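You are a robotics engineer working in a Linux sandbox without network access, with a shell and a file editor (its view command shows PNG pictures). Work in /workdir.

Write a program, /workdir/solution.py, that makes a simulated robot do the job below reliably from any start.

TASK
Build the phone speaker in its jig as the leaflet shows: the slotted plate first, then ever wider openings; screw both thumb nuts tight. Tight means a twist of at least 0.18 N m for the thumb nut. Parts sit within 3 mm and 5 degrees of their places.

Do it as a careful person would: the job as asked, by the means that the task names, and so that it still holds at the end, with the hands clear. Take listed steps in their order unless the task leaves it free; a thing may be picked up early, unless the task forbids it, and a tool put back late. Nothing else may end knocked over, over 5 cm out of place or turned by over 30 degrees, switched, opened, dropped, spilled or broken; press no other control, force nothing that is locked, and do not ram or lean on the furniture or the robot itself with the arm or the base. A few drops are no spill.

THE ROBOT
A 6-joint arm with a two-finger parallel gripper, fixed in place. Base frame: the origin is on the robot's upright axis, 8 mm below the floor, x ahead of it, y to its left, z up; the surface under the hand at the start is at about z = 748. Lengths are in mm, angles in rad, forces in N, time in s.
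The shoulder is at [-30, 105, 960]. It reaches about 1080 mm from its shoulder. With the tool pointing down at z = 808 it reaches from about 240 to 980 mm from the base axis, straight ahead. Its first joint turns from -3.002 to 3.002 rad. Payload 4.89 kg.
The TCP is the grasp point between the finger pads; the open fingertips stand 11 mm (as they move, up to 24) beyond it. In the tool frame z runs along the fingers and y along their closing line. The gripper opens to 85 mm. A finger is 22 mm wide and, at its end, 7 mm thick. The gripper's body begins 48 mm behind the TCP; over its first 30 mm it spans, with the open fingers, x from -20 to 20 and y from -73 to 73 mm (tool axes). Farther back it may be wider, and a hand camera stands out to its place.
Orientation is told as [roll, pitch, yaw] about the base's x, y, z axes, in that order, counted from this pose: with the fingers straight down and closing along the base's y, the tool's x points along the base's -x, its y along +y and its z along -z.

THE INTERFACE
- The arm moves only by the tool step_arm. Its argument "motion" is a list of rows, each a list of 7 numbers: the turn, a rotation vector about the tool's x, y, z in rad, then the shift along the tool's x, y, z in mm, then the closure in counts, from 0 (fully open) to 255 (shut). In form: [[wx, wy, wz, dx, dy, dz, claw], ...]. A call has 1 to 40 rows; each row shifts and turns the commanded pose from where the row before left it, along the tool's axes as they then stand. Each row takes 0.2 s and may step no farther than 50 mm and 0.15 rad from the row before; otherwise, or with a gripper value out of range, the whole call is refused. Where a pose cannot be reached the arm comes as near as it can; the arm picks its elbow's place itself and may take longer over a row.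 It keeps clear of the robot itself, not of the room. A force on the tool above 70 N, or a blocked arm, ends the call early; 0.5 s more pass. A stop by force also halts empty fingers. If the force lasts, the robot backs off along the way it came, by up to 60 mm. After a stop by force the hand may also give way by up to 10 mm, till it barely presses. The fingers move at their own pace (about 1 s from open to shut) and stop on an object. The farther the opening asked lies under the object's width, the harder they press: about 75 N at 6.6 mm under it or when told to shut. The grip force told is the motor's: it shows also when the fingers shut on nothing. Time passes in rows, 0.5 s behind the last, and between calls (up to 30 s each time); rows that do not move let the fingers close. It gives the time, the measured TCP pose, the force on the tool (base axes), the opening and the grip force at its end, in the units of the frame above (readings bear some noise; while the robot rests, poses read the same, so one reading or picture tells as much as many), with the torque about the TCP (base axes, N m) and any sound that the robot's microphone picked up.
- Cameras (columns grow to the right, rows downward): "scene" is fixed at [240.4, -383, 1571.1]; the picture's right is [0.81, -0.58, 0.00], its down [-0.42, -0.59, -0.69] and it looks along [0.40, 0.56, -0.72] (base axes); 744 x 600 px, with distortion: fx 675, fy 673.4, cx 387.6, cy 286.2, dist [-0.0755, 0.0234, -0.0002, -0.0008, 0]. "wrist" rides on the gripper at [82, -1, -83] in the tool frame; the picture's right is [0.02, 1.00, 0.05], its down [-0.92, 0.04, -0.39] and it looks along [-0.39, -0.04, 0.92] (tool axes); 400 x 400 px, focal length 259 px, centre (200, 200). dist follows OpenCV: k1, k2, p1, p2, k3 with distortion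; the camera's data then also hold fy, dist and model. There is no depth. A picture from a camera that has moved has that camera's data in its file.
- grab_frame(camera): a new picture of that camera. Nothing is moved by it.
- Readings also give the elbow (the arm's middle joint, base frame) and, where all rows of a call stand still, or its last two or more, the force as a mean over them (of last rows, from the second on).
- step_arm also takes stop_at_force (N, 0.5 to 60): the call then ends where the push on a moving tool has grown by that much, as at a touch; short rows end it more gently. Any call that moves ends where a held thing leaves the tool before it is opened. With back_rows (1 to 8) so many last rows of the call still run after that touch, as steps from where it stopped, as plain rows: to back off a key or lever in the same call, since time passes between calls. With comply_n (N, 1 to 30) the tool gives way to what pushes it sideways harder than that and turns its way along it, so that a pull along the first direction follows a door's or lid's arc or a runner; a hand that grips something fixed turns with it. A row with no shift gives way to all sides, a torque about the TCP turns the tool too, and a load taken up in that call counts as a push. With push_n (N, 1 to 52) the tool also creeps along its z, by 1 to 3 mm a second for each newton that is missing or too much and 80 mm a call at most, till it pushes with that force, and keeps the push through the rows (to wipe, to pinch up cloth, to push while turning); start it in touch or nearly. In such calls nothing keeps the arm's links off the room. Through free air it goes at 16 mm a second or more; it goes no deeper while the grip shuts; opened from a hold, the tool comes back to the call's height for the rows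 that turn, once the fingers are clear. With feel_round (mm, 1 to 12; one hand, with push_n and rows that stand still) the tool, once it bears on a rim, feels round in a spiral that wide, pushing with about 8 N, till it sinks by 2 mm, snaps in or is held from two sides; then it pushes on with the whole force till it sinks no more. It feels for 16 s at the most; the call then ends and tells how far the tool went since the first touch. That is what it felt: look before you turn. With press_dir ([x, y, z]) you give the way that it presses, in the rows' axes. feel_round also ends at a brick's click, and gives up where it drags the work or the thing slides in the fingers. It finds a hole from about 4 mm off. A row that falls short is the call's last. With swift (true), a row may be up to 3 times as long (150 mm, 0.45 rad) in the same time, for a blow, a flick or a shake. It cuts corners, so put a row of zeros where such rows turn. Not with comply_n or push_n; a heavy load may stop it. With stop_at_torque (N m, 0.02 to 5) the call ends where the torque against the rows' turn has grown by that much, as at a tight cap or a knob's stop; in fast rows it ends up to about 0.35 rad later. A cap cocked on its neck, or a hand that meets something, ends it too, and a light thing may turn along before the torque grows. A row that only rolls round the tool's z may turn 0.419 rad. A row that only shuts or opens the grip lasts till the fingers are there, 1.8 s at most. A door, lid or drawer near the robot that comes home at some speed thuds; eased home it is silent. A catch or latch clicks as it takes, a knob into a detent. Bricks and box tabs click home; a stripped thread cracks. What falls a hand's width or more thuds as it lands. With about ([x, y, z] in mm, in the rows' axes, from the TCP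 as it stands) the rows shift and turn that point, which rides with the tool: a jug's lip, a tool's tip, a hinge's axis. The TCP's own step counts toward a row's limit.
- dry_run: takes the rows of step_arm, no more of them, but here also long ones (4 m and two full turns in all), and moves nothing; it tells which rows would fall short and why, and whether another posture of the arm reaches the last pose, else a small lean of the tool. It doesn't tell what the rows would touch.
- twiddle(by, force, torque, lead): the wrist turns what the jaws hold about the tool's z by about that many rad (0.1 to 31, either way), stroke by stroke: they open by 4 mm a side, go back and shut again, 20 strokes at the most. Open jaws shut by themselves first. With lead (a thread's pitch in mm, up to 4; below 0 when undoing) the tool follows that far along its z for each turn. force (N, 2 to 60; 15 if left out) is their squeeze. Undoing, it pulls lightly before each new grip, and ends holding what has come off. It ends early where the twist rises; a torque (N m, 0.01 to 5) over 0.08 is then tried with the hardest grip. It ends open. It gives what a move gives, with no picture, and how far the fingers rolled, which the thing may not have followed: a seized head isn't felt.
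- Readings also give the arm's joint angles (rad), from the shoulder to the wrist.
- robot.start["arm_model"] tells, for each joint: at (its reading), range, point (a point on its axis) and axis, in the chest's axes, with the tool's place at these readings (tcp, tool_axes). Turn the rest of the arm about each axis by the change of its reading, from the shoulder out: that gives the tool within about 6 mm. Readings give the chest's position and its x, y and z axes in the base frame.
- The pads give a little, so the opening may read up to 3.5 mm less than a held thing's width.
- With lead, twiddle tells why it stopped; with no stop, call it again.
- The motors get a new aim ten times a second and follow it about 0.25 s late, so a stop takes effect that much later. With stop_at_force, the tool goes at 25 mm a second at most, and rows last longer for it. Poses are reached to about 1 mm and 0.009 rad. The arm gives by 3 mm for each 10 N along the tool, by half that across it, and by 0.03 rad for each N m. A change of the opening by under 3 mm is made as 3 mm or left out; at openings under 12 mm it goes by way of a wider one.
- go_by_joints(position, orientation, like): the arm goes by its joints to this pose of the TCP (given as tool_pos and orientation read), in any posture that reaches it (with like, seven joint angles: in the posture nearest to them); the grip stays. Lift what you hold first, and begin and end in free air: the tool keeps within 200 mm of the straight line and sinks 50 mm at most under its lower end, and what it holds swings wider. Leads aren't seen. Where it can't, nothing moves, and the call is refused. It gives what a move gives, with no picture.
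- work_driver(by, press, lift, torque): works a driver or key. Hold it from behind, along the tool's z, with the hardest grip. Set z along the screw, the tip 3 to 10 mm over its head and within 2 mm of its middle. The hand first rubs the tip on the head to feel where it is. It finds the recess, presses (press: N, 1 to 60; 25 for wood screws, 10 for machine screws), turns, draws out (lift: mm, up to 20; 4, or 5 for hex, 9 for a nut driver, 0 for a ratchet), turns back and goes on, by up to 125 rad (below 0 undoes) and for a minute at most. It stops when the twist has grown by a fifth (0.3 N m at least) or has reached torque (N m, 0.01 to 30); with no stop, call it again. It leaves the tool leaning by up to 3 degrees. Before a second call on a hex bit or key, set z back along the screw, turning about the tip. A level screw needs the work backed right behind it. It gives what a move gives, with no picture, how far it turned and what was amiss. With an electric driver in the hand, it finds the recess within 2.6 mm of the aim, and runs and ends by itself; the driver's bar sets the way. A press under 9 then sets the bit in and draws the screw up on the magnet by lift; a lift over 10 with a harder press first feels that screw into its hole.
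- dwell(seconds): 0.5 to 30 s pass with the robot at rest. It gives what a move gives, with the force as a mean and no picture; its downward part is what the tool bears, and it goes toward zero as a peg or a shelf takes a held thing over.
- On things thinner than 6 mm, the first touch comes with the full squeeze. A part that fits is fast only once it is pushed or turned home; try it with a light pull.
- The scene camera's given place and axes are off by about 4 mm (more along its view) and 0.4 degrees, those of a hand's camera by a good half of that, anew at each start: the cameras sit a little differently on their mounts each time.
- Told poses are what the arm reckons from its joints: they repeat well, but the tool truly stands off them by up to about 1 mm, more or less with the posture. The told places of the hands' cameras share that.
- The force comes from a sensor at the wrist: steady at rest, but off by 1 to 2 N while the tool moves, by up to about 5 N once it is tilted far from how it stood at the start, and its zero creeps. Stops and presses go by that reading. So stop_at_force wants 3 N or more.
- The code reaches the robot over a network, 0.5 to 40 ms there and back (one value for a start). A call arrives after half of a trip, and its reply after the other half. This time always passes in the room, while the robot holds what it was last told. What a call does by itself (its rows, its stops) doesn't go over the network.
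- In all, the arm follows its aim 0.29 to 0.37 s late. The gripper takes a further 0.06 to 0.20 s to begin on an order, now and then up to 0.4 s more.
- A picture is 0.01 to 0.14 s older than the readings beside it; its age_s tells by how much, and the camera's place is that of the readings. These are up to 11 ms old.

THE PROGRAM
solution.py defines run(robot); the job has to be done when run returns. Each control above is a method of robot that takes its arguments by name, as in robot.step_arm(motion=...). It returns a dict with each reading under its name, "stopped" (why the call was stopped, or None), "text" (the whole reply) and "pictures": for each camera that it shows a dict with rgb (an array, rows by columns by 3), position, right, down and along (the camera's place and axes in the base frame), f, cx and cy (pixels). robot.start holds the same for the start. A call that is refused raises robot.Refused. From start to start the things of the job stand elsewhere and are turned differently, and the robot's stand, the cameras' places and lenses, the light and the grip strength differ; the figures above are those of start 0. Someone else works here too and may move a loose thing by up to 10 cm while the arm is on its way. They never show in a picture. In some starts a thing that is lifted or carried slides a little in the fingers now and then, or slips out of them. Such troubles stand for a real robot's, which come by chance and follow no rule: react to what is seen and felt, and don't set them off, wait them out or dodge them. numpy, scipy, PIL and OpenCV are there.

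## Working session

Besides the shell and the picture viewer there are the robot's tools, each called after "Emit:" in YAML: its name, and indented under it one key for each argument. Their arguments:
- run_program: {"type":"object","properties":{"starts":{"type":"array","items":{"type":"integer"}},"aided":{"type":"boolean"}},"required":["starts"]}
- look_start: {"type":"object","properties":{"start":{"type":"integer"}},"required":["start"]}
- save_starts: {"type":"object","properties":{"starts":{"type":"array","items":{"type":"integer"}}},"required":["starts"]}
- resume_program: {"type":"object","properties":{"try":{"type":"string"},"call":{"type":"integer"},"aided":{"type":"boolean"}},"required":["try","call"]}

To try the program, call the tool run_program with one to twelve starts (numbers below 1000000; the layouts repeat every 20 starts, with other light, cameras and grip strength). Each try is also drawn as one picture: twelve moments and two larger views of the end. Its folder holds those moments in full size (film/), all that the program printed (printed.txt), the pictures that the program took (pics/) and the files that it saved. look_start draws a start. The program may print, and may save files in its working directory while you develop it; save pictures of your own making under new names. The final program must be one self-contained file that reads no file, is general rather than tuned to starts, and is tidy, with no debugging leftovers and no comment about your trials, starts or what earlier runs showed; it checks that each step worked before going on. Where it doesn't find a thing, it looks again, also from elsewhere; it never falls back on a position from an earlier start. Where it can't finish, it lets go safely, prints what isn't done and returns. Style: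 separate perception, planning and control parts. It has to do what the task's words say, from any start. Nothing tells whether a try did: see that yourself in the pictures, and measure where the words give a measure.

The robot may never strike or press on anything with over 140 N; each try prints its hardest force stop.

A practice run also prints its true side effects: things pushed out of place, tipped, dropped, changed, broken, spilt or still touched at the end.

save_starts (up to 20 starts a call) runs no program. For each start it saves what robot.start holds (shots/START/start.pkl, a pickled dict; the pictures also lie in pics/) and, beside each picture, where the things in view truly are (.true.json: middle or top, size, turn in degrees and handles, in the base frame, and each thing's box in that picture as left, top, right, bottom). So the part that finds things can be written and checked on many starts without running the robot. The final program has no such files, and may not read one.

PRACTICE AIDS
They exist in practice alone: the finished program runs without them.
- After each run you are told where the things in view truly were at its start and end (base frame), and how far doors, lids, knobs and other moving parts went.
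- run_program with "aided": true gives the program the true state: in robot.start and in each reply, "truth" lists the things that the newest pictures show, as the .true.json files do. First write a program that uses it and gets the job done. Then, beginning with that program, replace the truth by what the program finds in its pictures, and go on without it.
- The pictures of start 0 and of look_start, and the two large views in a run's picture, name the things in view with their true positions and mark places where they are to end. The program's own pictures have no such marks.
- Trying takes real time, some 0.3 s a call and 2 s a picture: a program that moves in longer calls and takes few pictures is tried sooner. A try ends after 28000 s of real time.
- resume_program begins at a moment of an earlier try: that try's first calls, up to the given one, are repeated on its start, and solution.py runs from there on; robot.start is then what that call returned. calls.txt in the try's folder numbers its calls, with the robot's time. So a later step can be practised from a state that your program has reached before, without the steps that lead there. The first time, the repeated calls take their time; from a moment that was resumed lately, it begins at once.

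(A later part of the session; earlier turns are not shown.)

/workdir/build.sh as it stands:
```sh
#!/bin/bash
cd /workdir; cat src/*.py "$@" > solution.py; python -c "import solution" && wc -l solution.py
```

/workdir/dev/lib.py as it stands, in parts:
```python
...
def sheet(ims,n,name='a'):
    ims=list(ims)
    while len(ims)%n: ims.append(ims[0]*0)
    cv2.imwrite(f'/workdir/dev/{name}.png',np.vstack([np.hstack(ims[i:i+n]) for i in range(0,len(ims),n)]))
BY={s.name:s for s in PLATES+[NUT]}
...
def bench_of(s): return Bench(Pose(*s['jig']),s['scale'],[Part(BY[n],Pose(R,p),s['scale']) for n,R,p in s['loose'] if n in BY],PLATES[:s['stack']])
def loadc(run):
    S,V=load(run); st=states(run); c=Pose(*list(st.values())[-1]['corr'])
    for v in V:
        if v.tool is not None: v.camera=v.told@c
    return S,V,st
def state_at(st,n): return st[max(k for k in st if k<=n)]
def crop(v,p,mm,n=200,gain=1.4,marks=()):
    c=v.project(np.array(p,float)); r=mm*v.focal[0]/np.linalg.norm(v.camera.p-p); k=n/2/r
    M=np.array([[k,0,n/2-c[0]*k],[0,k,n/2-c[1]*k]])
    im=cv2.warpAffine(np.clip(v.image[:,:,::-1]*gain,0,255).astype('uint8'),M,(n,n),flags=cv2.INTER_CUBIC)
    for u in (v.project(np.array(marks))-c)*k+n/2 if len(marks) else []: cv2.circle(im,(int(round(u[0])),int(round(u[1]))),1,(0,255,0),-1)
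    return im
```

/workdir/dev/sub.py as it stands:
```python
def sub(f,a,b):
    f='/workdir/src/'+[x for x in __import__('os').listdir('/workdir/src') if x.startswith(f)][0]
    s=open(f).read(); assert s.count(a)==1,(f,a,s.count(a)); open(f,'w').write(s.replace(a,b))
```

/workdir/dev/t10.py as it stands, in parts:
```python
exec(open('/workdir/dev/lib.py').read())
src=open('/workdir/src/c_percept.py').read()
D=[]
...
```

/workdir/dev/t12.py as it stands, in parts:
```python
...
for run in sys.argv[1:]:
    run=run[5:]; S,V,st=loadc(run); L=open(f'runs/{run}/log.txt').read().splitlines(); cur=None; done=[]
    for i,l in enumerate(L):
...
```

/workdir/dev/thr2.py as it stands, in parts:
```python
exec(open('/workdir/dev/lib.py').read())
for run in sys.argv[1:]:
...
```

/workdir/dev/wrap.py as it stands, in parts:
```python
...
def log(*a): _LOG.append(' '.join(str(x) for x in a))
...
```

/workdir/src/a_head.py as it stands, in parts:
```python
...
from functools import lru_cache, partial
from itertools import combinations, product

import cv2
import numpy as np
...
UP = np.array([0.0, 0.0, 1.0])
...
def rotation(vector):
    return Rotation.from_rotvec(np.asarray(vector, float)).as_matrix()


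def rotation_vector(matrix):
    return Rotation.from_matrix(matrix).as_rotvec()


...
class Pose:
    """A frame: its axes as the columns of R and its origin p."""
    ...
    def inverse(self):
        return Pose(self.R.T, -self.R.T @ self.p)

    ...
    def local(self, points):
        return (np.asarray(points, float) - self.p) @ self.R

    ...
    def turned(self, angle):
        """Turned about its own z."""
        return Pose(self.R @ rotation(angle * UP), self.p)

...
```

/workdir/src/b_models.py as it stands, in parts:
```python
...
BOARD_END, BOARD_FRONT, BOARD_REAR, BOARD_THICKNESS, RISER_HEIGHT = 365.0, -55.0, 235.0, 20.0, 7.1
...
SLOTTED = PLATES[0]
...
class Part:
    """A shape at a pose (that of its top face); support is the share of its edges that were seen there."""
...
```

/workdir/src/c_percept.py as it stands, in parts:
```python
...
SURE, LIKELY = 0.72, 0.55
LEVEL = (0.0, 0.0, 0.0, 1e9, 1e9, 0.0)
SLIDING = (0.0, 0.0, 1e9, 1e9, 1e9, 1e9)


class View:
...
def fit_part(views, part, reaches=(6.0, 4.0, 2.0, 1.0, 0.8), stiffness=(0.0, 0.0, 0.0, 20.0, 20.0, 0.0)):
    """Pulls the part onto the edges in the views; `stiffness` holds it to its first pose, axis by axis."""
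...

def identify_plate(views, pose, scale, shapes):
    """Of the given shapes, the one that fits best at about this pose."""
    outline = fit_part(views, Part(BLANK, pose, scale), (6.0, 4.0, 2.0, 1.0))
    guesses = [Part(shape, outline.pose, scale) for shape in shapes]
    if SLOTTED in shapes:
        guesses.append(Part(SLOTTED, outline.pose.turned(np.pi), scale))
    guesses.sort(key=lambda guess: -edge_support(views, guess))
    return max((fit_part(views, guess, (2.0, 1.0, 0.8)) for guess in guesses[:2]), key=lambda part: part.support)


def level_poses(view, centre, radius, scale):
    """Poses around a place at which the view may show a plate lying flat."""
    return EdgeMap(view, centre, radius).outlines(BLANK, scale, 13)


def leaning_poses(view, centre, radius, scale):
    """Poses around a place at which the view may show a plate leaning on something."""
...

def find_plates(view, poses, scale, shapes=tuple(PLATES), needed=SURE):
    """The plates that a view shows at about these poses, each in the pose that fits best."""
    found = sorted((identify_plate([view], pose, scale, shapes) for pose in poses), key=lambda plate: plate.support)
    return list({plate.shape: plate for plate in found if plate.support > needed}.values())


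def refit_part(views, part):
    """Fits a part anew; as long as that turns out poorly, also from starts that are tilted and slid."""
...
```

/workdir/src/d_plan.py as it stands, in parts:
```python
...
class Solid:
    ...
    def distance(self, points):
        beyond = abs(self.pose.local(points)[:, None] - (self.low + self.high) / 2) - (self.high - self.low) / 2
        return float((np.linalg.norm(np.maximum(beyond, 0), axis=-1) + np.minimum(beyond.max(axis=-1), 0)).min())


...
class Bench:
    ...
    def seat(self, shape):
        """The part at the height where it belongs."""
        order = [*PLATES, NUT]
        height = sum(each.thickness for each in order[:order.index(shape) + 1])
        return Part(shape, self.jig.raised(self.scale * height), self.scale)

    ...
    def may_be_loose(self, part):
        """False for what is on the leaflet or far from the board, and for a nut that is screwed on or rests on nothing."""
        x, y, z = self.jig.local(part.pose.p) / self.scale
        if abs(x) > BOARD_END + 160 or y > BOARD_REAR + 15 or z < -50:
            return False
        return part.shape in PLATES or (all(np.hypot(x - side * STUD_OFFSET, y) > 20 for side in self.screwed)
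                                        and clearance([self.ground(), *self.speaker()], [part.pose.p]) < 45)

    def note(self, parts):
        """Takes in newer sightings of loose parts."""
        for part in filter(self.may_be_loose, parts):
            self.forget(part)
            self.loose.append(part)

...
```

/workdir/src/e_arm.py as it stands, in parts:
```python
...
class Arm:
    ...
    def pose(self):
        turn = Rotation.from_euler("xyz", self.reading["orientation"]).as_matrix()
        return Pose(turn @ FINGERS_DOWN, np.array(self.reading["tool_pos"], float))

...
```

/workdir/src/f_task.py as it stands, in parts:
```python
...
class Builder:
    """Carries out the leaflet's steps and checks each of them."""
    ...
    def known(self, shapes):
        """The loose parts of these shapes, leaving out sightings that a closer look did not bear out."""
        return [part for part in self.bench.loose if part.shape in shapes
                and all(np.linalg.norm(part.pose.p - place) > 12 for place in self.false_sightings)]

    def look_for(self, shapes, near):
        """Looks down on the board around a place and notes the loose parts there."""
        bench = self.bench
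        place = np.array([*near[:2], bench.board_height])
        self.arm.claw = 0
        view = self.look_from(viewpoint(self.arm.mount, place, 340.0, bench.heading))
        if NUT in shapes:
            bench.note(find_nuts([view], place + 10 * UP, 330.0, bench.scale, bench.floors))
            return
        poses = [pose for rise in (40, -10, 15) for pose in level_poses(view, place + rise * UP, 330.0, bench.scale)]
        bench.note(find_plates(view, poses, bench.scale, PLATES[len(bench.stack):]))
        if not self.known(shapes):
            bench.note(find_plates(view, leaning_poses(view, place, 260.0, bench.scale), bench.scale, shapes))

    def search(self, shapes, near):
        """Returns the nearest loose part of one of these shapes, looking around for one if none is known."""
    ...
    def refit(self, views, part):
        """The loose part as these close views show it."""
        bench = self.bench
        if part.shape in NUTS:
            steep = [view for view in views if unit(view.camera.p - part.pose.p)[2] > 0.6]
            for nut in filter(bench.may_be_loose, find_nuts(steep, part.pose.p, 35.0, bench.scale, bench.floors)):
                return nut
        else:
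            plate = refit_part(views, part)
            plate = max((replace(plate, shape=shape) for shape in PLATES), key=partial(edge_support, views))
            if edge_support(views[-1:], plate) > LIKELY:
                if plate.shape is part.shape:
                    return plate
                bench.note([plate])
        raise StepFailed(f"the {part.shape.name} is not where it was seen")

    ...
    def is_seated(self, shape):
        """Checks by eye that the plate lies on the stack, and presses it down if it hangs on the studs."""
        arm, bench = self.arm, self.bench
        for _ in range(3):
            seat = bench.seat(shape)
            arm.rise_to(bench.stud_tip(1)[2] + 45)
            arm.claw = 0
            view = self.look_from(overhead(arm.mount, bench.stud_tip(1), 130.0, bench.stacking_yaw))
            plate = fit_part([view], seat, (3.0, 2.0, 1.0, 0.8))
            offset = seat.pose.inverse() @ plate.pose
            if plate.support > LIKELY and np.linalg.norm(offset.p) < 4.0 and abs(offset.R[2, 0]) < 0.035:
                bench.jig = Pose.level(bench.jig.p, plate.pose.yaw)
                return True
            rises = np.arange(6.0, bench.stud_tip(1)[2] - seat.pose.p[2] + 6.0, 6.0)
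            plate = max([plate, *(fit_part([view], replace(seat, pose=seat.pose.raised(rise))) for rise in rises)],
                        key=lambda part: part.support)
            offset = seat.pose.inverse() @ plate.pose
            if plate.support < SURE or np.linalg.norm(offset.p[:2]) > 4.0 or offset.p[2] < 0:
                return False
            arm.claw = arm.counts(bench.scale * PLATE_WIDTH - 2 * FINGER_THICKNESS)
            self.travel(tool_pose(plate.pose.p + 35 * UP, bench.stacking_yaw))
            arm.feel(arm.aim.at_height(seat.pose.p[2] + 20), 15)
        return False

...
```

```bash
cd /workdir && sed -n 185,215p runs/026_start135/log.txt | cut -c1-230; echo; sed -n 899,962p runs/026_start135/log.txt | cut -c1-200 | grep -v "step[0-9]*  p"
```

```text
>> take_off_plate []
>> measure_stud [1 1.45]
  #91 t522.1 step1  p[657.5,-87.7,892.7] o[0.001,0.0,1.449] F[0.3,0.7,-0.6] T[-0.09,0.04,-0.01] w85.3 g0.0 
  #92 shot 23 wrist
<< find_stud [ 649.51 -167.88  848.52] moved [-0.6  0.2  0. ]
<< measure_stud None 
<< choose_grasp <grasp [ 657.61 -102.55  832.48] rv[0. 0.] yaw -97.06 w55.0 o67.0 d7.4> 
>> grip [<horn plate 6 [ 657.61 -102.55  832.48] rv[0. 0.] yaw -97.06 s0.00> <grasp [ 657.61 -102.55  832.48] rv[0. 0.] yaw -97.06 w55.0 o67.0 d7.4>]
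  #93 t524.2 step5  p[657.2,-102.3,880.3] o[0.001,0.0,1.449] F[0.5,0.1,0.0] T[-0.01,0.08,0.0] w67.1 g0.1 
  #94 t526.4 step8 {'stop_at_force': 5} p[657.3,-102.2,842.8] o[0.001,0.0,1.449] F[0.1,0.2,-0.2] T[-0.03,0.01,-0.01] w67.1 g0.1 
  #95 t527.3 step1  p[657.2,-102.2,845.8] o[0.001,0.0,1.449] F[0.5,0.6,-0.1] T[-0.08,0.07,-0.02] w67.1 g0.1 
  #96 t528.7 step1  p[657.3,-102.2,846.1] o[0.001,0.0,1.449] F[0.1,0.4,0.2] T[-0.05,0.02,-0.01] w54.9 g58.9 mean force: [0.27,0.41,0.08]
<< grip <horn plate 6 [ 0.31 -0.   13.62] rv[ 0.06 -0.  ] yaw 0.08 s0.00> 
  #97 t531.8 step12 {'stop_at_force': 5} p[656.9,-102.0,903.3] o[0.001,0.0,1.449] F[0.4,0.0,-0.5] T[-0.01,0.06,-0.01] w54.9 g59.0 
>> put_down [<horn plate 6 [ 0.31 -0.   13.62] rv[ 0.06 -0.  ] yaw 0.08 s0.00>]
<< choose_rest <[ 638.55 -258.85  781.15] rv[0. 0.] yaw 172.94> 
  #98 t536.2 step17  p[638.2,-258.9,922.9] o[-0.003,0.0,-0.12] F[0.8,0.4,-1.0] T[-0.04,0.13,0.0] w54.9 g59.0 mean force: [0.63,0.36,-0.7]
  #99 t539.1 step40 {'stop_at_force': 5} p[638.0,-258.8,874.6] o[-0.002,0.001,-0.119] F[0.6,0.5,0.1] T[-0.07,0.07,0.0] w47.3 g0.1 stopped in row 13: the held thing left the tool; the commanded pose is now the measured one
  #100 t540.3 step1  p[638.0,-258.8,874.6] o[-0.002,0.001,-0.119] F[0.5,0.7,0.3] T[-0.09,0.07,-0.01] w55.9 g0.1 mean force: [0.49,0.51,0.35]
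  #101 t541.2 step1  p[637.9,-258.4,903.6] o[-0.002,0.0,-0.119] F[0.6,0.5,-0.3] T[-0.05,0.09,-0.02] w55.9 g0.1 
>> look_for [[horn plate 6] [ 638.  -258.8  874.6]]
  #102 t543.8 step8  p[683.7,-268.8,997.7] o[-0.002,0.15,-0.12] F[0.4,0.5,-0.4] T[-0.06,0.06,0.03] w85.3 g0.1 mean force: [0.36,0.48,0.16]
  #103 shot 24 wrist
<< look_for None 
<< put_down [ 638.  -258.8  874.6] 
>> is_seated [horn plate 6]
  #104 t547.1 step1  p[683.7,-268.8,997.7] o[-0.002,0.15,-0.12] F[0.4,0.6,-0.2] T[-0.08,0.06,0.02] w85.3 g0.0 mean force: [0.43,0.52,-0.18]
  #105 t551.3 step18  p[656.9,-87.0,892.6] o[0.002,0.0,1.451] F[0.1,1.0,0.0] T[-0.13,0.02,0.0] w85.3 g0.0 
  #106 shot 25 wrist
<< is_seated False 
<< take_off_plate None 

>> add_plate [horn plate 6]
>> measure_stud [1 1.45]
  #448 shot 119 wrist
<< find_stud [ 649.86 -167.9   848.52] moved [0.7 0.4 0. ]
<< measure_stud None 
>> search [[horn plate 6] [ 657.11 -102.95  767.53]]
<< search <horn plate 6 [ 629.59 -326.98  770.19] rv[-0.63  4.1 ] yaw 173.87 s0.84> 
>> pick [<horn plate 6 [ 629.59 -326.98  770.19] rv[-0.63  4.1 ] yaw 173.87 s0.84>]
<< choose_grasp <grasp [ 629.59 -326.98  770.19] rv[-0.63  4.1 ] yaw 173.87 w55.0 o67.0 d11.9> 
  #450 shot 120 wrist
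>> refit [[.] <horn plate 6 [ 629.59 -326.98  770.19] rv[-0.63  4.1 ] yaw 173.87 s0.84>]
<< refit <horn plate 6 [ 630.66 -326.78  766.79] rv[-0.33 -0.93] yaw 174.20 s0.94> 
<< choose_grasp <grasp [ 630.66 -326.78  766.79] rv[-0.33 -0.93] yaw 174.20 w55.0 o67.0 d7.4> 
  #452 shot 121 wrist
>> refit [[. .] <horn plate 6 [ 630.66 -326.78  766.79] rv[-0.33 -0.93] yaw 174.20 s0.94>]
<< refit <horn plate 6 [ 630.26 -326.89  765.84] rv[ 0.13 -0.19] yaw 174.14 s0.92> 
<< choose_grasp <grasp [ 630.26 -326.89  765.84] rv[ 0.13 -0.19] yaw 174.14 w55.0 o67.0 d7.4> 
>> grip [<horn plate 6 [ 630.26 -326.89  765.84] rv[ 0.13 -0.19] yaw 174.14 s0.92> <grasp [ 630.26 -326.89  765.84] rv[ 0.13 -0.19] yaw 174.14 w55.0 o67.0 d7.4>]
  #454 t1231.3 step8 {'stop_at_force': 5} p[631.5,-328.0,779.8] o[-0.005,-0.003,-0.096] F[0.3,1.5,1.6] T[-0.17,-0.03,0.0] w67.1 g0.3 stopped in row 8: the force on the tool changed by as much as was a
!! grip FAILED something is in the fingers' way
!! pick FAILED something is in the fingers' way
>> is_seated [horn plate 6]
  #457 shot 122 wrist
<< is_seated False 
>> measure_stud [1 1.45]
  #459 shot 123 wrist
<< find_stud [ 649.66 -167.9   848.52] moved [-0.2 -0.   0. ]
<< measure_stud None 
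>> search [[horn plate 6] [ 629.59 -326.98  770.19]]
>> look_for [[horn plate 6] [ 629.59 -326.98  770.19]]
  #461 shot 124 wrist
<< look_for None 
<< search <horn plate 6 [ 631.33 -326.82  767.38] rv[-0.3  -2.55] yaw 174.39 s0.88> 
>> pick [<horn plate 6 [ 631.33 -326.82  767.38] rv[-0.3  -2.55] yaw 174.39 s0.88>]
<< choose_grasp <grasp [ 601.98 -323.94  768.69] rv[-0.3  -2.55] yaw 174.39 w55.0 o67.0 d11.9> 
  #463 shot 125 wrist
>> refit [[.] <horn plate 6 [ 631.33 -326.82  767.38] rv[-0.3  -2.55] yaw 174.39 s0.88>]
<< refit <horn plate 6 [ 630.65 -326.61  766.93] rv[ 0.38 -1.18] yaw 174.24 s0.92> 
<< choose_grasp <grasp [ 628.39 -349.06  767.09] rv[ 0.38 -1.18] yaw 174.24 w9.9 o21.9 d7.4> 
  #465 shot 126 wrist
>> refit [[. .] <horn plate 6 [ 630.65 -326.61  766.93] rv[ 0.38 -1.18] yaw 174.24 s0.92>]
<< refit <horn plate 6 [ 630.36 -327.07  765.83] rv[ 0.28 -0.15] yaw 174.16 s0.90> 
<< choose_grasp <grasp [ 628.07 -349.52  765.94] rv[ 0.28 -0.15] yaw 174.16 w9.9 o21.9 d7.4> 
>> grip [<horn plate 6 [ 630.36 -327.07  765.83] rv[ 0.28 -0.15] yaw 174.16 s0.90> <grasp [ 628.07 -349.52  765.94] rv[ 0.28 -0.15] yaw 174.16 w9.9 o21.9 d7.4>]
  #467 t1254.6 step8 {'stop_at_force': 5} p[627.8,-349.1,787.1] o[-0.007,-0.003,-0.096] F[-0.4,1.2,0.4] T[-0.09,-0.04,-0.01] w22.1 g0.0 stopped in row 8: the force on the tool changed by as much as wa
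!! grip FAILED something is in the fingers' way
!! pick FAILED something is in the fingers' way
>> is_seated [horn plate 6]
  #470 shot 127 wrist
<< is_seated True 
<< add_plate None 
```

```bash
cd /workdir && cat > dev/seat.py <<'E'
exec(open('/workdir/dev/lib.py').read())
import re
ims=[]
for run in sys.argv[1:]:
    run=run.split('/')[-1]
    try: S,V,st=loadc(run)
    except Exception: continue
    L=open(f'runs/{run}/log.txt').read().split('\n')
    for i,l in enumerate(L):
        if l.startswith('>> is_seated'):
            name=l[l.index('[')+1:-1]
            j=next(k for k in range(i,len(L)) if ' shot ' in L[k]); n=int(L[j].split()[2])
            res=next(x for x in L[i+1:] if 'is_seated' in x).split()[-1]
            b=bench_of(state_at(st,S[n][0]-1)); seat=b.seat(BY[name]); v=V[n]
            p=fit_part([v],seat,(3.,2.,1.,.8)); o=seat.pose.inverse()@p.pose
            k=PLATES.index(BY[name]); below=b.seat(PLATES[k-1]) if k else Part(BACK,b.jig,b.scale)
            q=fit_part([v],below,(3.,2.,1.,.8)); oq=below.pose.inverse()@q.pose
            print(run,n,name.replace(' ','_'),res,f"{p.support:.2f} dz {o.p[2]:.1f} dxy {np.hypot(*o.p[:2]):.1f} pitch {o.R[2,0]:.3f} roll {o.R[2,1]:.3f} | below {q.support:.2f} dz {oq.p[2]:.1f}")
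E
python dev/seat.py runs/026_* | tail -32; python dev/seat.py runs/017_* runs/024_* runs/025_* runs/016_* > /tmp/seat.txt; wc -l /tmp/seat.txt; grep True /tmp/seat.txt | sort -k5 | head -12; echo; grep False /tmp/seat.txt | sort -k5 -r | head -12
```

```text
026_start135 20 horn_plate_7 False 0.56 dz -1.7 dxy 2.3 pitch 0.043 roll -0.334 | below 0.83 dz 0.6
026_start135 25 horn_plate_6 False 0.55 dz -8.3 dxy 0.4 pitch 0.006 roll 0.016 | below 0.79 dz 0.5
026_start135 30 horn_plate_5 False 0.57 dz 4.7 dxy 2.0 pitch 0.057 roll -0.415 | below 0.90 dz 1.5
026_start135 35 horn_plate_4 False 0.50 dz -8.5 dxy 0.5 pitch 0.001 roll -0.008 | below 0.82 dz 0.2
026_start135 40 horn_plate_3 False 0.54 dz -7.8 dxy 0.6 pitch 0.003 roll -0.010 | below 0.91 dz 1.1
026_start135 45 horn_plate_2 False 0.51 dz -8.4 dxy 0.4 pitch 0.002 roll -0.014 | below 0.86 dz 0.5
026_start135 50 horn_plate_1 False 0.44 dz -7.7 dxy 0.6 pitch 0.003 roll 0.001 | below 0.90 dz 1.4
026_start135 55 slotted_plate False 0.43 dz -8.5 dxy 0.8 pitch 0.010 roll 0.031 | below 0.90 dz 3.2
026_start135 71 slotted_plate True 0.90 dz 1.5 dxy 0.4 pitch 0.009 roll -0.014 | below 0.78 dz 13.2
026_start135 76 horn_plate_1 False 0.42 dz -7.4 dxy 0.3 pitch 0.002 roll -0.002 | below 0.87 dz 1.5
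026_start135 81 horn_plate_1 False 0.43 dz -7.7 dxy 0.6 pitch 0.004 roll -0.006 | below 0.89 dz 1.3
026_start135 94 horn_plate_1 True 0.81 dz 0.8 dxy 0.3 pitch 0.004 roll 0.003 | below 0.47 dz 9.5
026_start135 100 horn_plate_2 True 0.87 dz 1.3 dxy 0.4 pitch 0.001 roll 0.003 | below 0.51 dz 10.1
026_start135 106 horn_plate_3 True 0.72 dz 1.1 dxy 0.3 pitch 0.011 roll -0.002 | below 0.52 dz 10.6
026_start135 112 horn_plate_4 True 0.84 dz 1.8 dxy 0.6 pitch 0.011 roll 0.015 | below 0.51 dz 10.8
026_start135 118 horn_plate_5 True 0.76 dz 0.3 dxy 0.2 pitch 0.006 roll 0.001 | below 0.57 dz 10.7
026_start135 122 horn_plate_6 False 0.55 dz -3.2 dxy 1.6 pitch 0.042 roll -0.305 | below 0.81 dz 0.2
026_start135 127 horn_plate_6 True 0.59 dz -3.1 dxy 1.7 pitch 0.031 roll -0.305 | below 0.81 dz 0.2
026_start135 133 horn_plate_7 False 0.89 dz -9.6 dxy 0.5 pitch -0.005 roll 0.002 | below 0.49 dz -0.8
026_start135 141 horn_plate_7 False 0.91 dz -9.7 dxy 0.9 pitch -0.002 roll 0.001 | below 0.52 dz -0.9
026_start135 149 horn_plate_7 False 0.93 dz -9.4 dxy 0.5 pitch -0.004 roll -0.004 | below 0.51 dz -0.6
217 /tmp/seat.txt
024_start112 34 horn_plate_2 True 0.52 dz 19.5 dxy 0.4 pitch 0.135 roll 0.047 | below 0.21 dz 5.2
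017_start129 50 horn_plate_6 True 0.68 dz 0.2 dxy 0.4 pitch 0.006 roll 0.001 | below 0.45 dz 8.9
017_start129 38 horn_plate_4 True 0.71 dz 1.4 dxy 1.0 pitch 0.016 roll -0.001 | below 0.46 dz 10.5
017_start129 25 horn_plate_2 True 0.75 dz 0.9 dxy 0.1 pitch 0.003 roll -0.005 | below 0.48 dz 9.3
017_start129 19 horn_plate_1 True 0.76 dz -0.2 dxy 0.9 pitch 0.001 roll -0.003 | below 0.48 dz 8.1
025_start135 43 horn_plate_5 True 0.76 dz 0.1 dxy 0.4 pitch 0.006 roll -0.004 | below 0.50 dz 10.2
017_start129 56 horn_plate_7 True 0.78 dz -1.3 dxy 0.4 pitch -0.008 roll 0.001 | below 0.63 dz 7.0
017_start129 44 horn_plate_5 True 0.78 dz 0.0 dxy 0.6 pitch 0.007 roll 0.016 | below 0.61 dz 8.5
025_start135 31 horn_plate_3 True 0.78 dz 1.0 dxy 0.3 pitch 0.016 roll 0.008 | below 0.52 dz 10.1
016_start124 49 horn_plate_6 True 0.79 dz 0.2 dxy 0.6 pitch 0.000 roll -0.006 | below 0.52 dz 9.1
017_start131 31 horn_plate_3 True 0.79 dz 1.4 dxy 0.7 pitch 0.009 roll 0.010 | below 0.56 dz 9.8
024_start115 74 horn_plate_5 True 0.80 dz -0.2 dxy 1.4 pitch 0.002 roll 0.000 | below 0.53 dz 5.2

024_start115 56 horn_plate_4 False 0.62 dz -5.4 dxy 1.6 pitch -0.008 roll -0.228 | below 0.88 dz -0.1
024_start117 49 horn_plate_4 False 0.61 dz -7.9 dxy 0.4 pitch -0.004 roll -0.141 | below 0.86 dz -0.5
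024_start116 79 horn_plate_6 False 0.60 dz -7.6 dxy 0.4 pitch 0.003 roll -0.076 | below 0.83 dz 0.1
024_start115 82 horn_plate_7 False 0.59 dz -8.8 dxy 0.5 pitch 0.001 roll -0.001 | below 0.90 dz -0.0
024_start112 88 horn_plate_7 False 0.57 dz -8.7 dxy 0.5 pitch 0.001 roll 0.004 | below 0.82 dz 0.1
024_start113 67 horn_plate_5 False 0.57 dz -8.0 dxy 0.8 pitch 0.004 roll 0.002 | below 0.93 dz 0.6
024_start114 37 horn_plate_3 False 0.57 dz -6.9 dxy 1.0 pitch 0.014 roll 0.000 | below 0.83 dz 1.8
024_start113 51 horn_plate_4 False 0.56 dz 8.2 dxy 0.6 pitch 0.056 roll -0.396 | below 0.81 dz -0.1
024_start115 67 horn_plate_5 False 0.56 dz -7.9 dxy 0.9 pitch 0.007 roll -0.001 | below 0.92 dz 0.9
024_start113 78 horn_plate_6 False 0.56 dz -7.6 dxy 0.1 pitch 0.009 roll 0.002 | below 0.91 dz 0.9
024_start112 64 horn_plate_5 False 0.55 dz 0.9 dxy 1.5 pitch 0.030 roll -0.337 | below 0.92 dz 0.7
024_start114 26 horn_plate_2 False 0.55 dz -8.7 dxy 0.4 pitch 0.008 roll 0.009 | below 0.83 dz -0.3
```

```bash
cd /workdir && grep True /tmp/seat.txt | awk '{print $7,$9,$11,$13}' | python -c "
import sys,numpy as np
a=np.loadtxt(sys.stdin); a=a[a[:,0]<10]; print(len(a)); print(np.percentile(a,[0,1,50,99,100],axis=0))"; grep False /tmp/seat.txt | awk '$7>-6 && $7<6' | cut -c1-130; sed -n 560,630p runs/026_start135/log.txt | cut -c1-200 | grep -v "step[0-9]*  p\|choose_grasp\|>> refit"
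```

```text
175
[[-1.300e+00  1.000e-01 -1.400e-02 -6.200e-02]
 [-1.126e+00  1.000e-01 -1.226e-02 -3.756e-02]
 [ 3.000e-01  5.000e-01  1.000e-03  0.000e+00]
 [ 1.526e+00  1.400e+00  1.378e-02  2.760e-02]
 [ 1.600e+00  1.400e+00  1.600e-02  4.200e-02]]
024_start112 64 horn_plate_5 False 0.55 dz 0.9 dxy 1.5 pitch 0.030 roll -0.337 | below 0.92 dz 0.7
024_start112 76 horn_plate_6 False 0.51 dz -2.6 dxy 2.0 pitch 0.031 roll -0.310 | below 0.81 dz 0.3
024_start113 56 horn_plate_4 False 0.44 dz 1.8 dxy 0.7 pitch -0.010 roll -0.266 | below 0.85 dz -0.9
024_start114 48 horn_plate_4 False 0.54 dz 0.9 dxy 1.9 pitch 0.037 roll -0.374 | below 0.87 dz -0.5
024_start114 72 horn_plate_6 False 0.52 dz -1.5 dxy 1.8 pitch 0.044 roll -0.337 | below 0.80 dz 0.2
024_start115 11 slotted_plate False 0.40 dz -5.5 dxy 0.6 pitch -0.039 roll 0.002 | below 0.92 dz 1.0
024_start115 56 horn_plate_4 False 0.62 dz -5.4 dxy 1.6 pitch -0.008 roll -0.228 | below 0.88 dz -0.1
024_start116 11 slotted_plate False 0.39 dz -5.7 dxy 0.1 pitch -0.026 roll 0.054 | below 0.71 dz 1.6
024_start116 57 horn_plate_4 False 0.40 dz -3.8 dxy 0.9 pitch 0.013 roll -0.184 | below 0.65 dz 1.0
024_start117 72 horn_plate_6 False 0.49 dz -1.6 dxy 1.5 pitch 0.037 roll -0.327 | below 0.89 dz 0.2
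>> add_plate [horn plate 1]
>> measure_stud [1 1.45]
  #286 shot 72 wrist
<< find_stud [ 649.44 -168.1   848.52] moved [-0.4 -0.2  0. ]
<< measure_stud None 
>> search [[horn plate 1] [ 657.81 -102.55  767.53]]
<< search <horn plate 1 [833.74 149.48 786.86] rv[-1.14  2.26] yaw 38.30 s0.76> 
>> pick [<horn plate 1 [833.74 149.48 786.86] rv[-1.14  2.26] yaw 38.30 s0.76>]
  #288 shot 73 wrist
<< refit <horn plate 1 [847.41 152.52 785.08] rv[-18.3    2.91] yaw 37.77 s0.59> 
  #290 shot 74 wrist
<< refit <horn plate 1 [846.57 151.97 770.8 ] rv[-9.79  3.15] yaw 37.76 s0.61> 
  #292 shot 75 wrist
!! refit FAILED the horn plate 1 is not where it was seen
!! pick FAILED the horn plate 1 is not where it was seen
>> is_seated [horn plate 1]
  #295 shot 76 wrist
<< is_seated False 
>> measure_stud [1 1.45]
  #297 shot 77 wrist
<< find_stud [ 649.54 -167.9   848.52] moved [0.1 0.2 0. ]
<< measure_stud None 
>> search [[horn plate 1] [833.74 149.48 786.86]]
>> look_for [[horn plate 1] [833.74 149.48 786.86]]
  #299 shot 78 wrist
<< look_for None 
>> look_for [[horn plate 1] [744.7  124.76 767.53]]
  #301 shot 79 wrist
<< look_for None 
<< search <horn plate 1 [844.56 150.93 778.46] rv[-3.44  4.82] yaw 37.46 s0.79> 
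>> pick [<horn plate 1 [844.56 150.93 778.46] rv[-3.44  4.82] yaw 37.46 s0.79>]
  #303 shot 80 wrist
!! refit FAILED the horn plate 1 is not where it was seen
!! pick FAILED the horn plate 1 is not where it was seen
>> is_seated [horn plate 1]
  #306 shot 81 wrist
<< is_seated False 
>> measure_stud [1 1.45]
  #308 shot 82 wrist
<< find_stud [ 649.84 -168.    848.52] moved [ 0.3 -0.1  0. ]
<< measure_stud None 
>> search [[horn plate 1] [844.56 150.93 778.46]]
>> look_for [[horn plate 1] [844.56 150.93 778.46]]
  #310 shot 83 wrist
<< look_for None 
>> look_for [[horn plate 1] [745.   124.66 767.53]]
  #312 shot 84 wrist
<< look_for None 
>> look_for [[horn plate 1] [770.01 329.8  767.53]]
```

```bash
cd /workdir && sed -n 630,660p runs/026_start135/log.txt | cut -c1-200 | grep -v "step[0-9]*  p\|choose_grasp\|>> refit"; cat > /tmp/v.py <<'E'
exec(open('/workdir/dev/lib.py').read())
S,V,st=loadc('026_start135')
sheet([crop(V[i],np.array([846,151,776.]),100,400) for i in (73,74,75,80,86,87)],3)
E
python /tmp/v.py
```

```text
>> look_for [[horn plate 1] [770.01 329.8  767.53]]
  #314 shot 85 wrist
<< look_for None 
>> look_for [[horn plate 1] [569.17 146.09 767.53]]
  #316 shot 86 wrist
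<< look_for None 
>> look_for [[horn plate 1] [ 716.42 -109.79  767.53]]
  #319 shot 87 wrist
<< look_for None 
>> look_for [[horn plate 1] [540.58 -88.35 767.53]]
  #321 shot 88 wrist
<< look_for None 
>> look_for [[horn plate 1] [ 687.84 -344.24  767.53]]
  #323 shot 89 wrist
<< look_for None 
<< search <horn plate 1 [ 779.49 -395.44  770.79] rv[-2.46 -5.02] yaw 38.27 s0.95> 
>> pick [<horn plate 1 [ 779.49 -395.44  770.79] rv[-2.46 -5.02] yaw 38.27 s0.95>]
  #325 shot 90 wrist
<< refit <horn plate 1 [ 780.55 -395.63  771.63] rv[ 0.03 -3.27] yaw 37.93 s0.90> 
  #327 shot 91 wrist
```

View /workdir/dev/a.png

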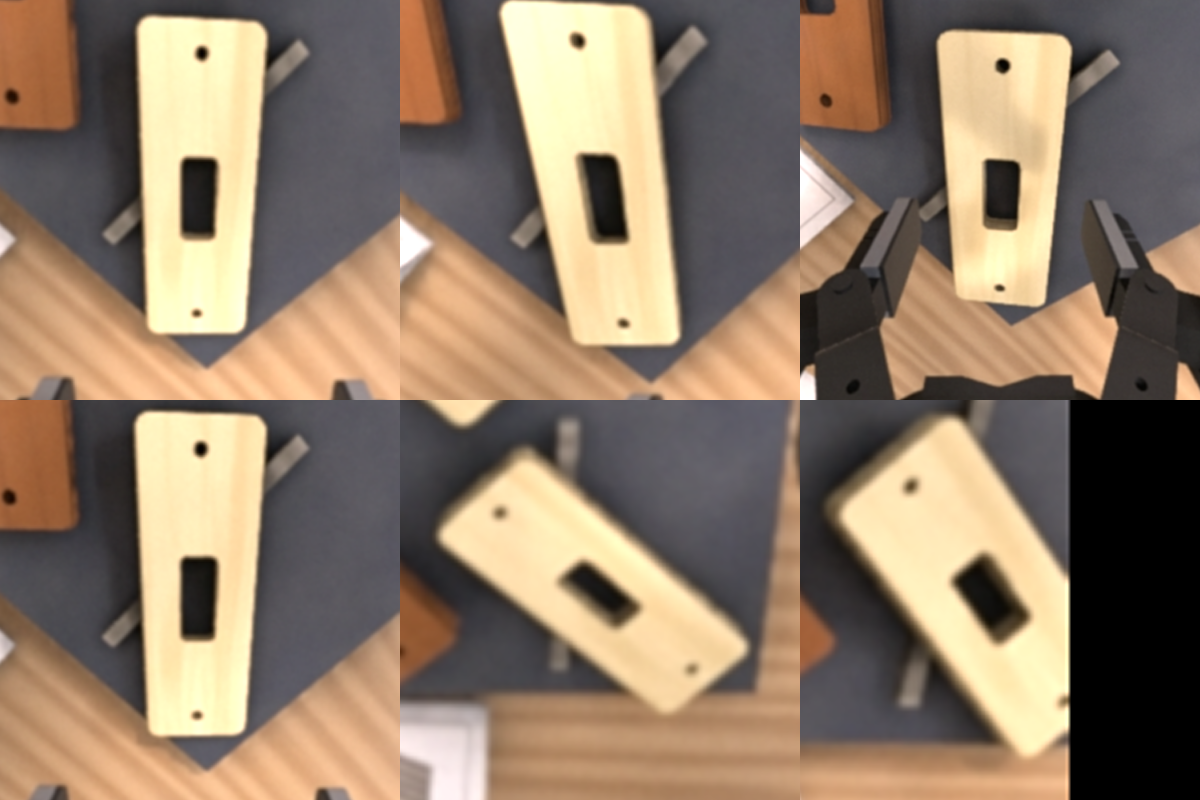

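```bash
cd /workdir && ls runs/024_start112 runs/026_start135 | head -30; cat > /tmp/ed.py <<'E'
exec(open('dev/sub.py').read())
sub('c','''    """The plates that a view shows at about these poses, each in the pose that fits best."""
    found = sorted((identify_plate([view], pose, scale, shapes) for pose in poses), key=lambda plate: plate.support)
    return list({plate.shape: plate for plate in found if plate.support > needed}.values())
''','''    """The plates that a view shows at about these poses: of each shape and at each place, the one that fits best."""
    found = []
    for plate in sorted((identify_plate([view], pose, scale, shapes) for pose in poses), key=support, reverse=True):
        if plate.support > SURE and all(other.shape is not plate.shape and distance(other.pose, plate.pose) > 30
                                        for other in found):
            found.append(plate)
    return found
''')
sub('c','def find_plates(view, poses, scale, shapes=tuple(PLATES), needed=SURE):','def find_plates(view, poses, scale, shapes=tuple(PLATES)):')
sub('c','SLIDING = (0.0, 0.0, 1e9, 1e9, 1e9, 1e9)\n','SLIDING = (0.0, 0.0, 1e9, 1e9, 1e9, 1e9)\nsupport = attrgetter("support")\n')
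sub('a','from itertools import combinations, product\n','from itertools import combinations, product\nfrom operator import attrgetter\n')
import re
for f in ('src/c_percept.py','src/f_task.py'):
    s=open(f).read(); s,n=re.subn(r'key=lambda (\w+): \1\.support\b(?! \*)','key=support',s); print(n); open(f,'w').write(s)
sub('f','''        poses = [pose for rise in (40, -10, 15) for pose in level_poses(view, place + rise * UP, 330.0, bench.scale)]
        bench.note(find_plates(view, poses, bench.scale, PLATES[len(bench.stack):]))
        if not self.known(shapes):
            bench.note(find_plates(view, leaning_poses(view, place, 260.0, bench.scale), bench.scale, shapes))
''','''        poses = [pose for rise in (40, -10, 15) for pose in level_poses(view, place + rise * UP, 330.0, bench.scale)]
        bench.note(find_plates(view, poses, bench.scale))
        if not self.known(shapes):
            bench.note(find_plates(view, [*poses, *leaning_poses(view, place, 260.0, bench.scale)], bench.scale))
''')
sub('f','''            plate = refit_part(views, part)
            plate = max((replace(plate, shape=shape) for shape in PLATES), key=partial(edge_support, views))
''','''            plate = refit_part(views, part)
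            plate = max(plate, *(identify_plate(views, start.pose, bench.scale) for start in (part, plate)), key=support)
''')
sub('f','''            if plate.support > LIKELY and np.linalg.norm(offset.p) < 4.0 and abs(offset.R[2, 0]) < 0.035:
''','''            if plate.support > LIKELY and np.linalg.norm(offset.p) < 4.0 and np.all(abs(offset.R[2, :2]) < [0.035, 0.12]):
''')
sub('c','def find_plates(view, poses, scale, shapes=tuple(PLATES)):','def find_plates(view, poses, scale):')
sub('c','identify_plate([view], pose, scale, shapes)','identify_plate([view], pose, scale)')
sub('c','''def identify_plate(views, pose, scale, shapes):
    """Of the given shapes, the one that fits best at about this pose."""''','''def identify_plate(views, pose, scale):
    """The plate that fits best at about this pose."""''')
sub('c','''    guesses = [Part(shape, outline.pose, scale) for shape in shapes]
    if SLOTTED in shapes:
        guesses.append(Part(SLOTTED, outline.pose.turned(np.pi), scale))
''','''    guesses = [Part(shape, outline.pose, scale) for shape in PLATES] + [Part(SLOTTED, outline.pose.turned(np.pi), scale)]
''')
sub('d','''        """False for what is on the leaflet or far from the board, and for a nut that is screwed on or rests on nothing."""
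        x, y, z = self.jig.local(part.pose.p) / self.scale
        if abs(x) > BOARD_END + 160''','''        """False for what is built in, is on the leaflet or far from the board, and for a nut that rests on nothing."""
        x, y, z = self.jig.local(part.pose.p) / self.scale
        if part.shape in self.stack or abs(x) > BOARD_END + 160''')
E
python /tmp/ed.py && ./build.sh && python -c "import solution"; cat dev/regress.py; cat dev/lean2.py | head -40
```

```text
runs/024_start112:
calls.txt
film
film.png
log.txt
pics
printed.txt
shots.pkl
solution.py
state.pkl

runs/026_start135:
calls.txt
film
film.png
log.txt
pics
printed.txt
shots.pkl
solution.py
state.pkl
4
1
1730 solution.py
# refits held plates, picks, seats and survey views of recorded runs; saves results for comparing
exec(open('/workdir/dev/lib.py').read())
import re
def parse(l):
    m=re.search(r'<([a-z][a-z 0-9]*) \[([^]]*)\] rv\[([^]]*)\] yaw (\S+) s',l); return BY[m.group(1)],np.array(m.group(2).split(),float),np.radians(np.array(m.group(3).split(),float)),np.radians(float(m.group(4)))
out={}
for run in sys.argv[2:]:
    run=run.split('/')[-1]; S,V,st=loadc(run); L=open(f'/workdir/runs/{run}/log.txt').read().splitlines(); b0=bench_of(list(st.values())[0]); sc=b0.scale; ks=[]
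    for i,l in enumerate(L):
        m=re.match(r'  #(\d+) shot (\d+)',l)
        if m: n=int(m.group(1)); ks.append(int(m.group(2)))
        if l.startswith('>> look_at_held') and ' shot ' in L[i+1]:
            k=int(L[i+1].split()[2]); sh,p,rv,y=parse(l); R=rotation(y*UP)@rotation([*rv,0])@np.diag([1,-1,-1.])
            f=fit_part([V[k]],Part(sh,V[k].tool@Pose(R,p),sc)); q=V[k].tool.inverse()@f.pose
            out['held',run,k]=(f.support,q.p[1],np.degrees(q.R[2,1]),*q.p[[0,2]]-p[[0,2]])
        if l.startswith('>> refit') and 'plate' in l and L[i+1].startswith('<<'):
            sh,p,rv,y=parse(l); vs=[V[k] for k in ks[-(2 if '[. .]' in l else 1):]]
            f=fit_part(vs,Part(sh,Pose(rotation(y*UP)@rotation([*rv,0]),p),sc))
            wrong=max(edge_support(vs,replace(f,shape=s)) for s in PLATES if s is not sh)
            T=[t for t in S[ks[-1]][3] or [] if 'plate' in t['name']]; c=f.place([0,0,-sh.thickness/2]); t=min(T,key=lambda t:np.linalg.norm(t['centre']-c),default=None)
            ok=t and np.linalg.norm(t['centre']-c)<20
            out['refit%d'%len(vs),run,ks[-1]]=(edge_support(vs[-1:],f),f.support-wrong,np.linalg.norm(t['centre']-c) if ok else np.nan,abs(np.degrees(f.pose.tilt)-min(t['tilt'],180-t['tilt'])) if ok else np.nan)
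    for k in (3,4,5):
        for p in find_plates(V[k],level_poses(V[k],b0.place([0,90,4]),400.,sc),sc,needed=.5):
            t=min(b0.loose,key=lambda q:np.linalg.norm(q.pose.p-p.pose.p))
            if np.linalg.norm(t.pose.p-p.pose.p)<25: out['right' if t.shape is p.shape else 'wrong',run,k,p.shape.name]=(p.support,np.linalg.norm(t.pose.p-p.pose.p))
pickle.dump(out,open(f'/workdir/dev/{sys.argv[1]}.pkl','wb'))
for kind in ('held','refit1','refit2','right','wrong'):
    A=np.array([v for k,v in out.items() if k[0]==kind])
    if len(A): print(kind,len(A),*[np.nanpercentile(c,[0,5,50,95,100]) for c in A.T])
exec(open('/workdir/dev/lib.py').read())
ims=[]
for run,k0,c in (('014_start112',24,[669,-248,778]),('014_start117',50,[661,40,842]),('014_start119',35,[681,136,777])):
    S,V,st=loadc(run); b=bench_of(state_at(st,S[k0][0])); sh=PLATES[len(b.stack)]; c=np.array(c,float); print(run,end=' ')
    for k in range(k0,k0+9):
        v=V[k]; near=v.cast(v.camera.apply([0,-.25,1]),b.board_height)
        if abs(near-c).max()>200: continue
        f=[p for p in find_plates(v,leaning_poses(v,near,260.,b.scale),b.scale,PLATES[len(b.stack):],needed=0.3) if np.linalg.norm(p.pose.p-c)<30]
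        p=max(f,key=lambda p:p.support,default=None)
        print(k,'-' if p is None else '%s s%.2f e%.0f t%.0f v%.0f'%(p.shape is sh,p.support,np.linalg.norm(p.place([0,0,-4.5])-c),np.degrees(p.pose.tilt),np.degrees(np.arccos(unit(v.camera.p-c)@p.pose.R[:,2]))),end=' | ')
        if k==k0: ims.append(crop(v,c,100,330,1.2,marks=p.place(p.shape.points[::2]) if p else ()))
    print()
sheet(ims,3)
```

```bash
cd /workdir && cat > dev/refits.py <<'E'
# replays the plate refits of recorded runs with the present code
exec(open('/workdir/dev/lib.py').read())
import re
def parse(l,sc):
    m=re.search(r'<([a-z][a-z 0-9]*) \[([^]]*)\] rv\[([^]]*)\] yaw (\S+) s([\d.]+)',l)
    return Part(BY[m.group(1)],Pose(rotation(np.radians(float(m.group(4)))*UP)@rotation([*np.radians(np.array(m.group(3).split(),float)),0]),np.array(m.group(2).split(),float)),sc,float(m.group(5)))
D=[];T=[]
for run in sys.argv[1:]:
    run=run.split('/')[-1]; S,V,st=loadc(run); L=open(f'/workdir/runs/{run}/log.txt').read().splitlines(); ks=[]
    for i,l in enumerate(L):
        m=re.match(r'  #(\d+) shot (\d+)',l)
        if m: n=int(m.group(1)); ks.append(int(m.group(2)))
        if l.startswith('>> refit') and 'plate' in l:
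            b=bench_of(state_at(st,n)); B=Builder(None,b); vs=[V[k] for k in ks[-l[:l.index('<')].count('.'):]]
            old=parse(L[i+1],b.scale) if L[i+1].startswith('<<') else None
            t0=time.time()
            try: new=B.refit(vs,parse(l,b.scale))
            except StepFailed: new=None
            T.append(time.time()-t0)
            if (old is None)!=(new is None) or old and distance(old.pose,new.pose)>2:
                print(run,ks[-1],len(vs),[p and (p.shape.name,p.pose.p.round(1).tolist(),round(np.degrees(p.pose.tilt)),round(p.support,2)) for p in (old,new)])
            elif old: D.append((distance(old.pose,new.pose),np.degrees(np.linalg.norm(rotation_vector(old.pose.R.T@new.pose.R))),new.support-old.support,new.support))
print(len(D),np.percentile(D,[0,5,50,95,100],axis=0),np.percentile(T,[50,100]))
E
python dev/refits.py runs/026_* runs/017_* runs/024_*
```

```text
026_start135 73 1 [('horn plate 1', [847.4, 152.5, 785.1], 19, 0.59), None]
026_start135 74 2 [('horn plate 1', [846.6, 152.0, 770.8], 10, 0.61), None]
315 [[ 0.    0.   -0.04  0.72]
 [ 0.    0.   -0.    0.84]
 [ 0.01  0.01  0.    0.97]
 [ 0.04  0.63  0.01  1.  ]
 [ 1.38  2.37  0.07  1.  ]] [0.13 1.48]
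```

```bash
cd /workdir && for r in runs/024_* runs/014_* runs/012_* runs/017_*; do echo $r $(grep -h "DROPPED row\|left the tool\|<< is_seated\|>> add_" $r/log.txt | sed -e 's/.*FAILED DROPPED.*/D/' -e 's/.*#.*left the tool.*/SLIP/' -e 's/.*is_seated True.*/T/' -e 's/.*is_seated False.*/f/' -e 's/>> add_.*/|/' -e 's/.*!!.*//' | tr -d '\n'); done; tail -3 runs/024_start112/calls.txt; cat runs/024_start112/printed.txt
```

```text
runs/024_start112 |DfT|DfT|DT|DfT|DfT|DfT|DfT|DfT
runs/024_start113 |DfT|DfT|DfT|DT|DffT|DfT|DfT|DfT
runs/024_start114 |DfT|DT|DfT|DfT|DfT|DfT|DfT|DT
runs/024_start115 |DfT|SLIPDfT|DfT|DfT|DfT|DfT|DT|DfT
runs/024_start116 |DfT|SLIPDfT|DfT|DfT|DfSLIPfT|DT|DfT|DT
runs/024_start117 |DfT|DT|DfT|DfT|DfT|DfT|DfT|DT
runs/014_start112 |DfT|Df
runs/014_start113 |Df
runs/014_start114 |DfT|DT|DfT|Df
runs/014_start115 |DfT|Df
runs/014_start116 |DfT|DfT|DfT|DfT|DfT|DfT|DfT|DfT
runs/014_start117 |DfT|DfT|DT|DfT|Df
runs/014_start118 |DfT|DfT|DfT|DfT|DfT|Df
runs/014_start119 |DfT|DfT|Df
runs/012_start102 |T|T|T|T|
runs/012_start104 |T|T|T|T|T|T|T|T||
runs/012_start105 |T|T|T|T|T|T|T|T||
runs/012_start106 |T|T|T|fT|T|T|T|T||
runs/012_start108 |T|T|T|T|SLIPfT|T|T|T||
runs/012_start109 |T|T|T|T|T|T|T|T||
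runs/012_start110 |T|T|T|T|T|T|T|T||
runs/012_start111 |T|T|T|T|T|T|T|T|SLIPSLIP|
runs/017_start128 |T|T|T|T|T|T|T|T||
runs/017_start129 |T|T|T|T|T|T|T|T||
runs/017_start130 |T|T|T|T|T|T|T|T||
runs/017_start131 |T|T|T|T|T|T|T|T||SLIP
runs/017_start132 |T|T|T|T|T|T|T|T||
runs/017_start133 |T|T|T|T|T|T|T|T||
346 551.5 s step_arm
347 553.2 s step_arm
348 553.2 s grab_frame
```

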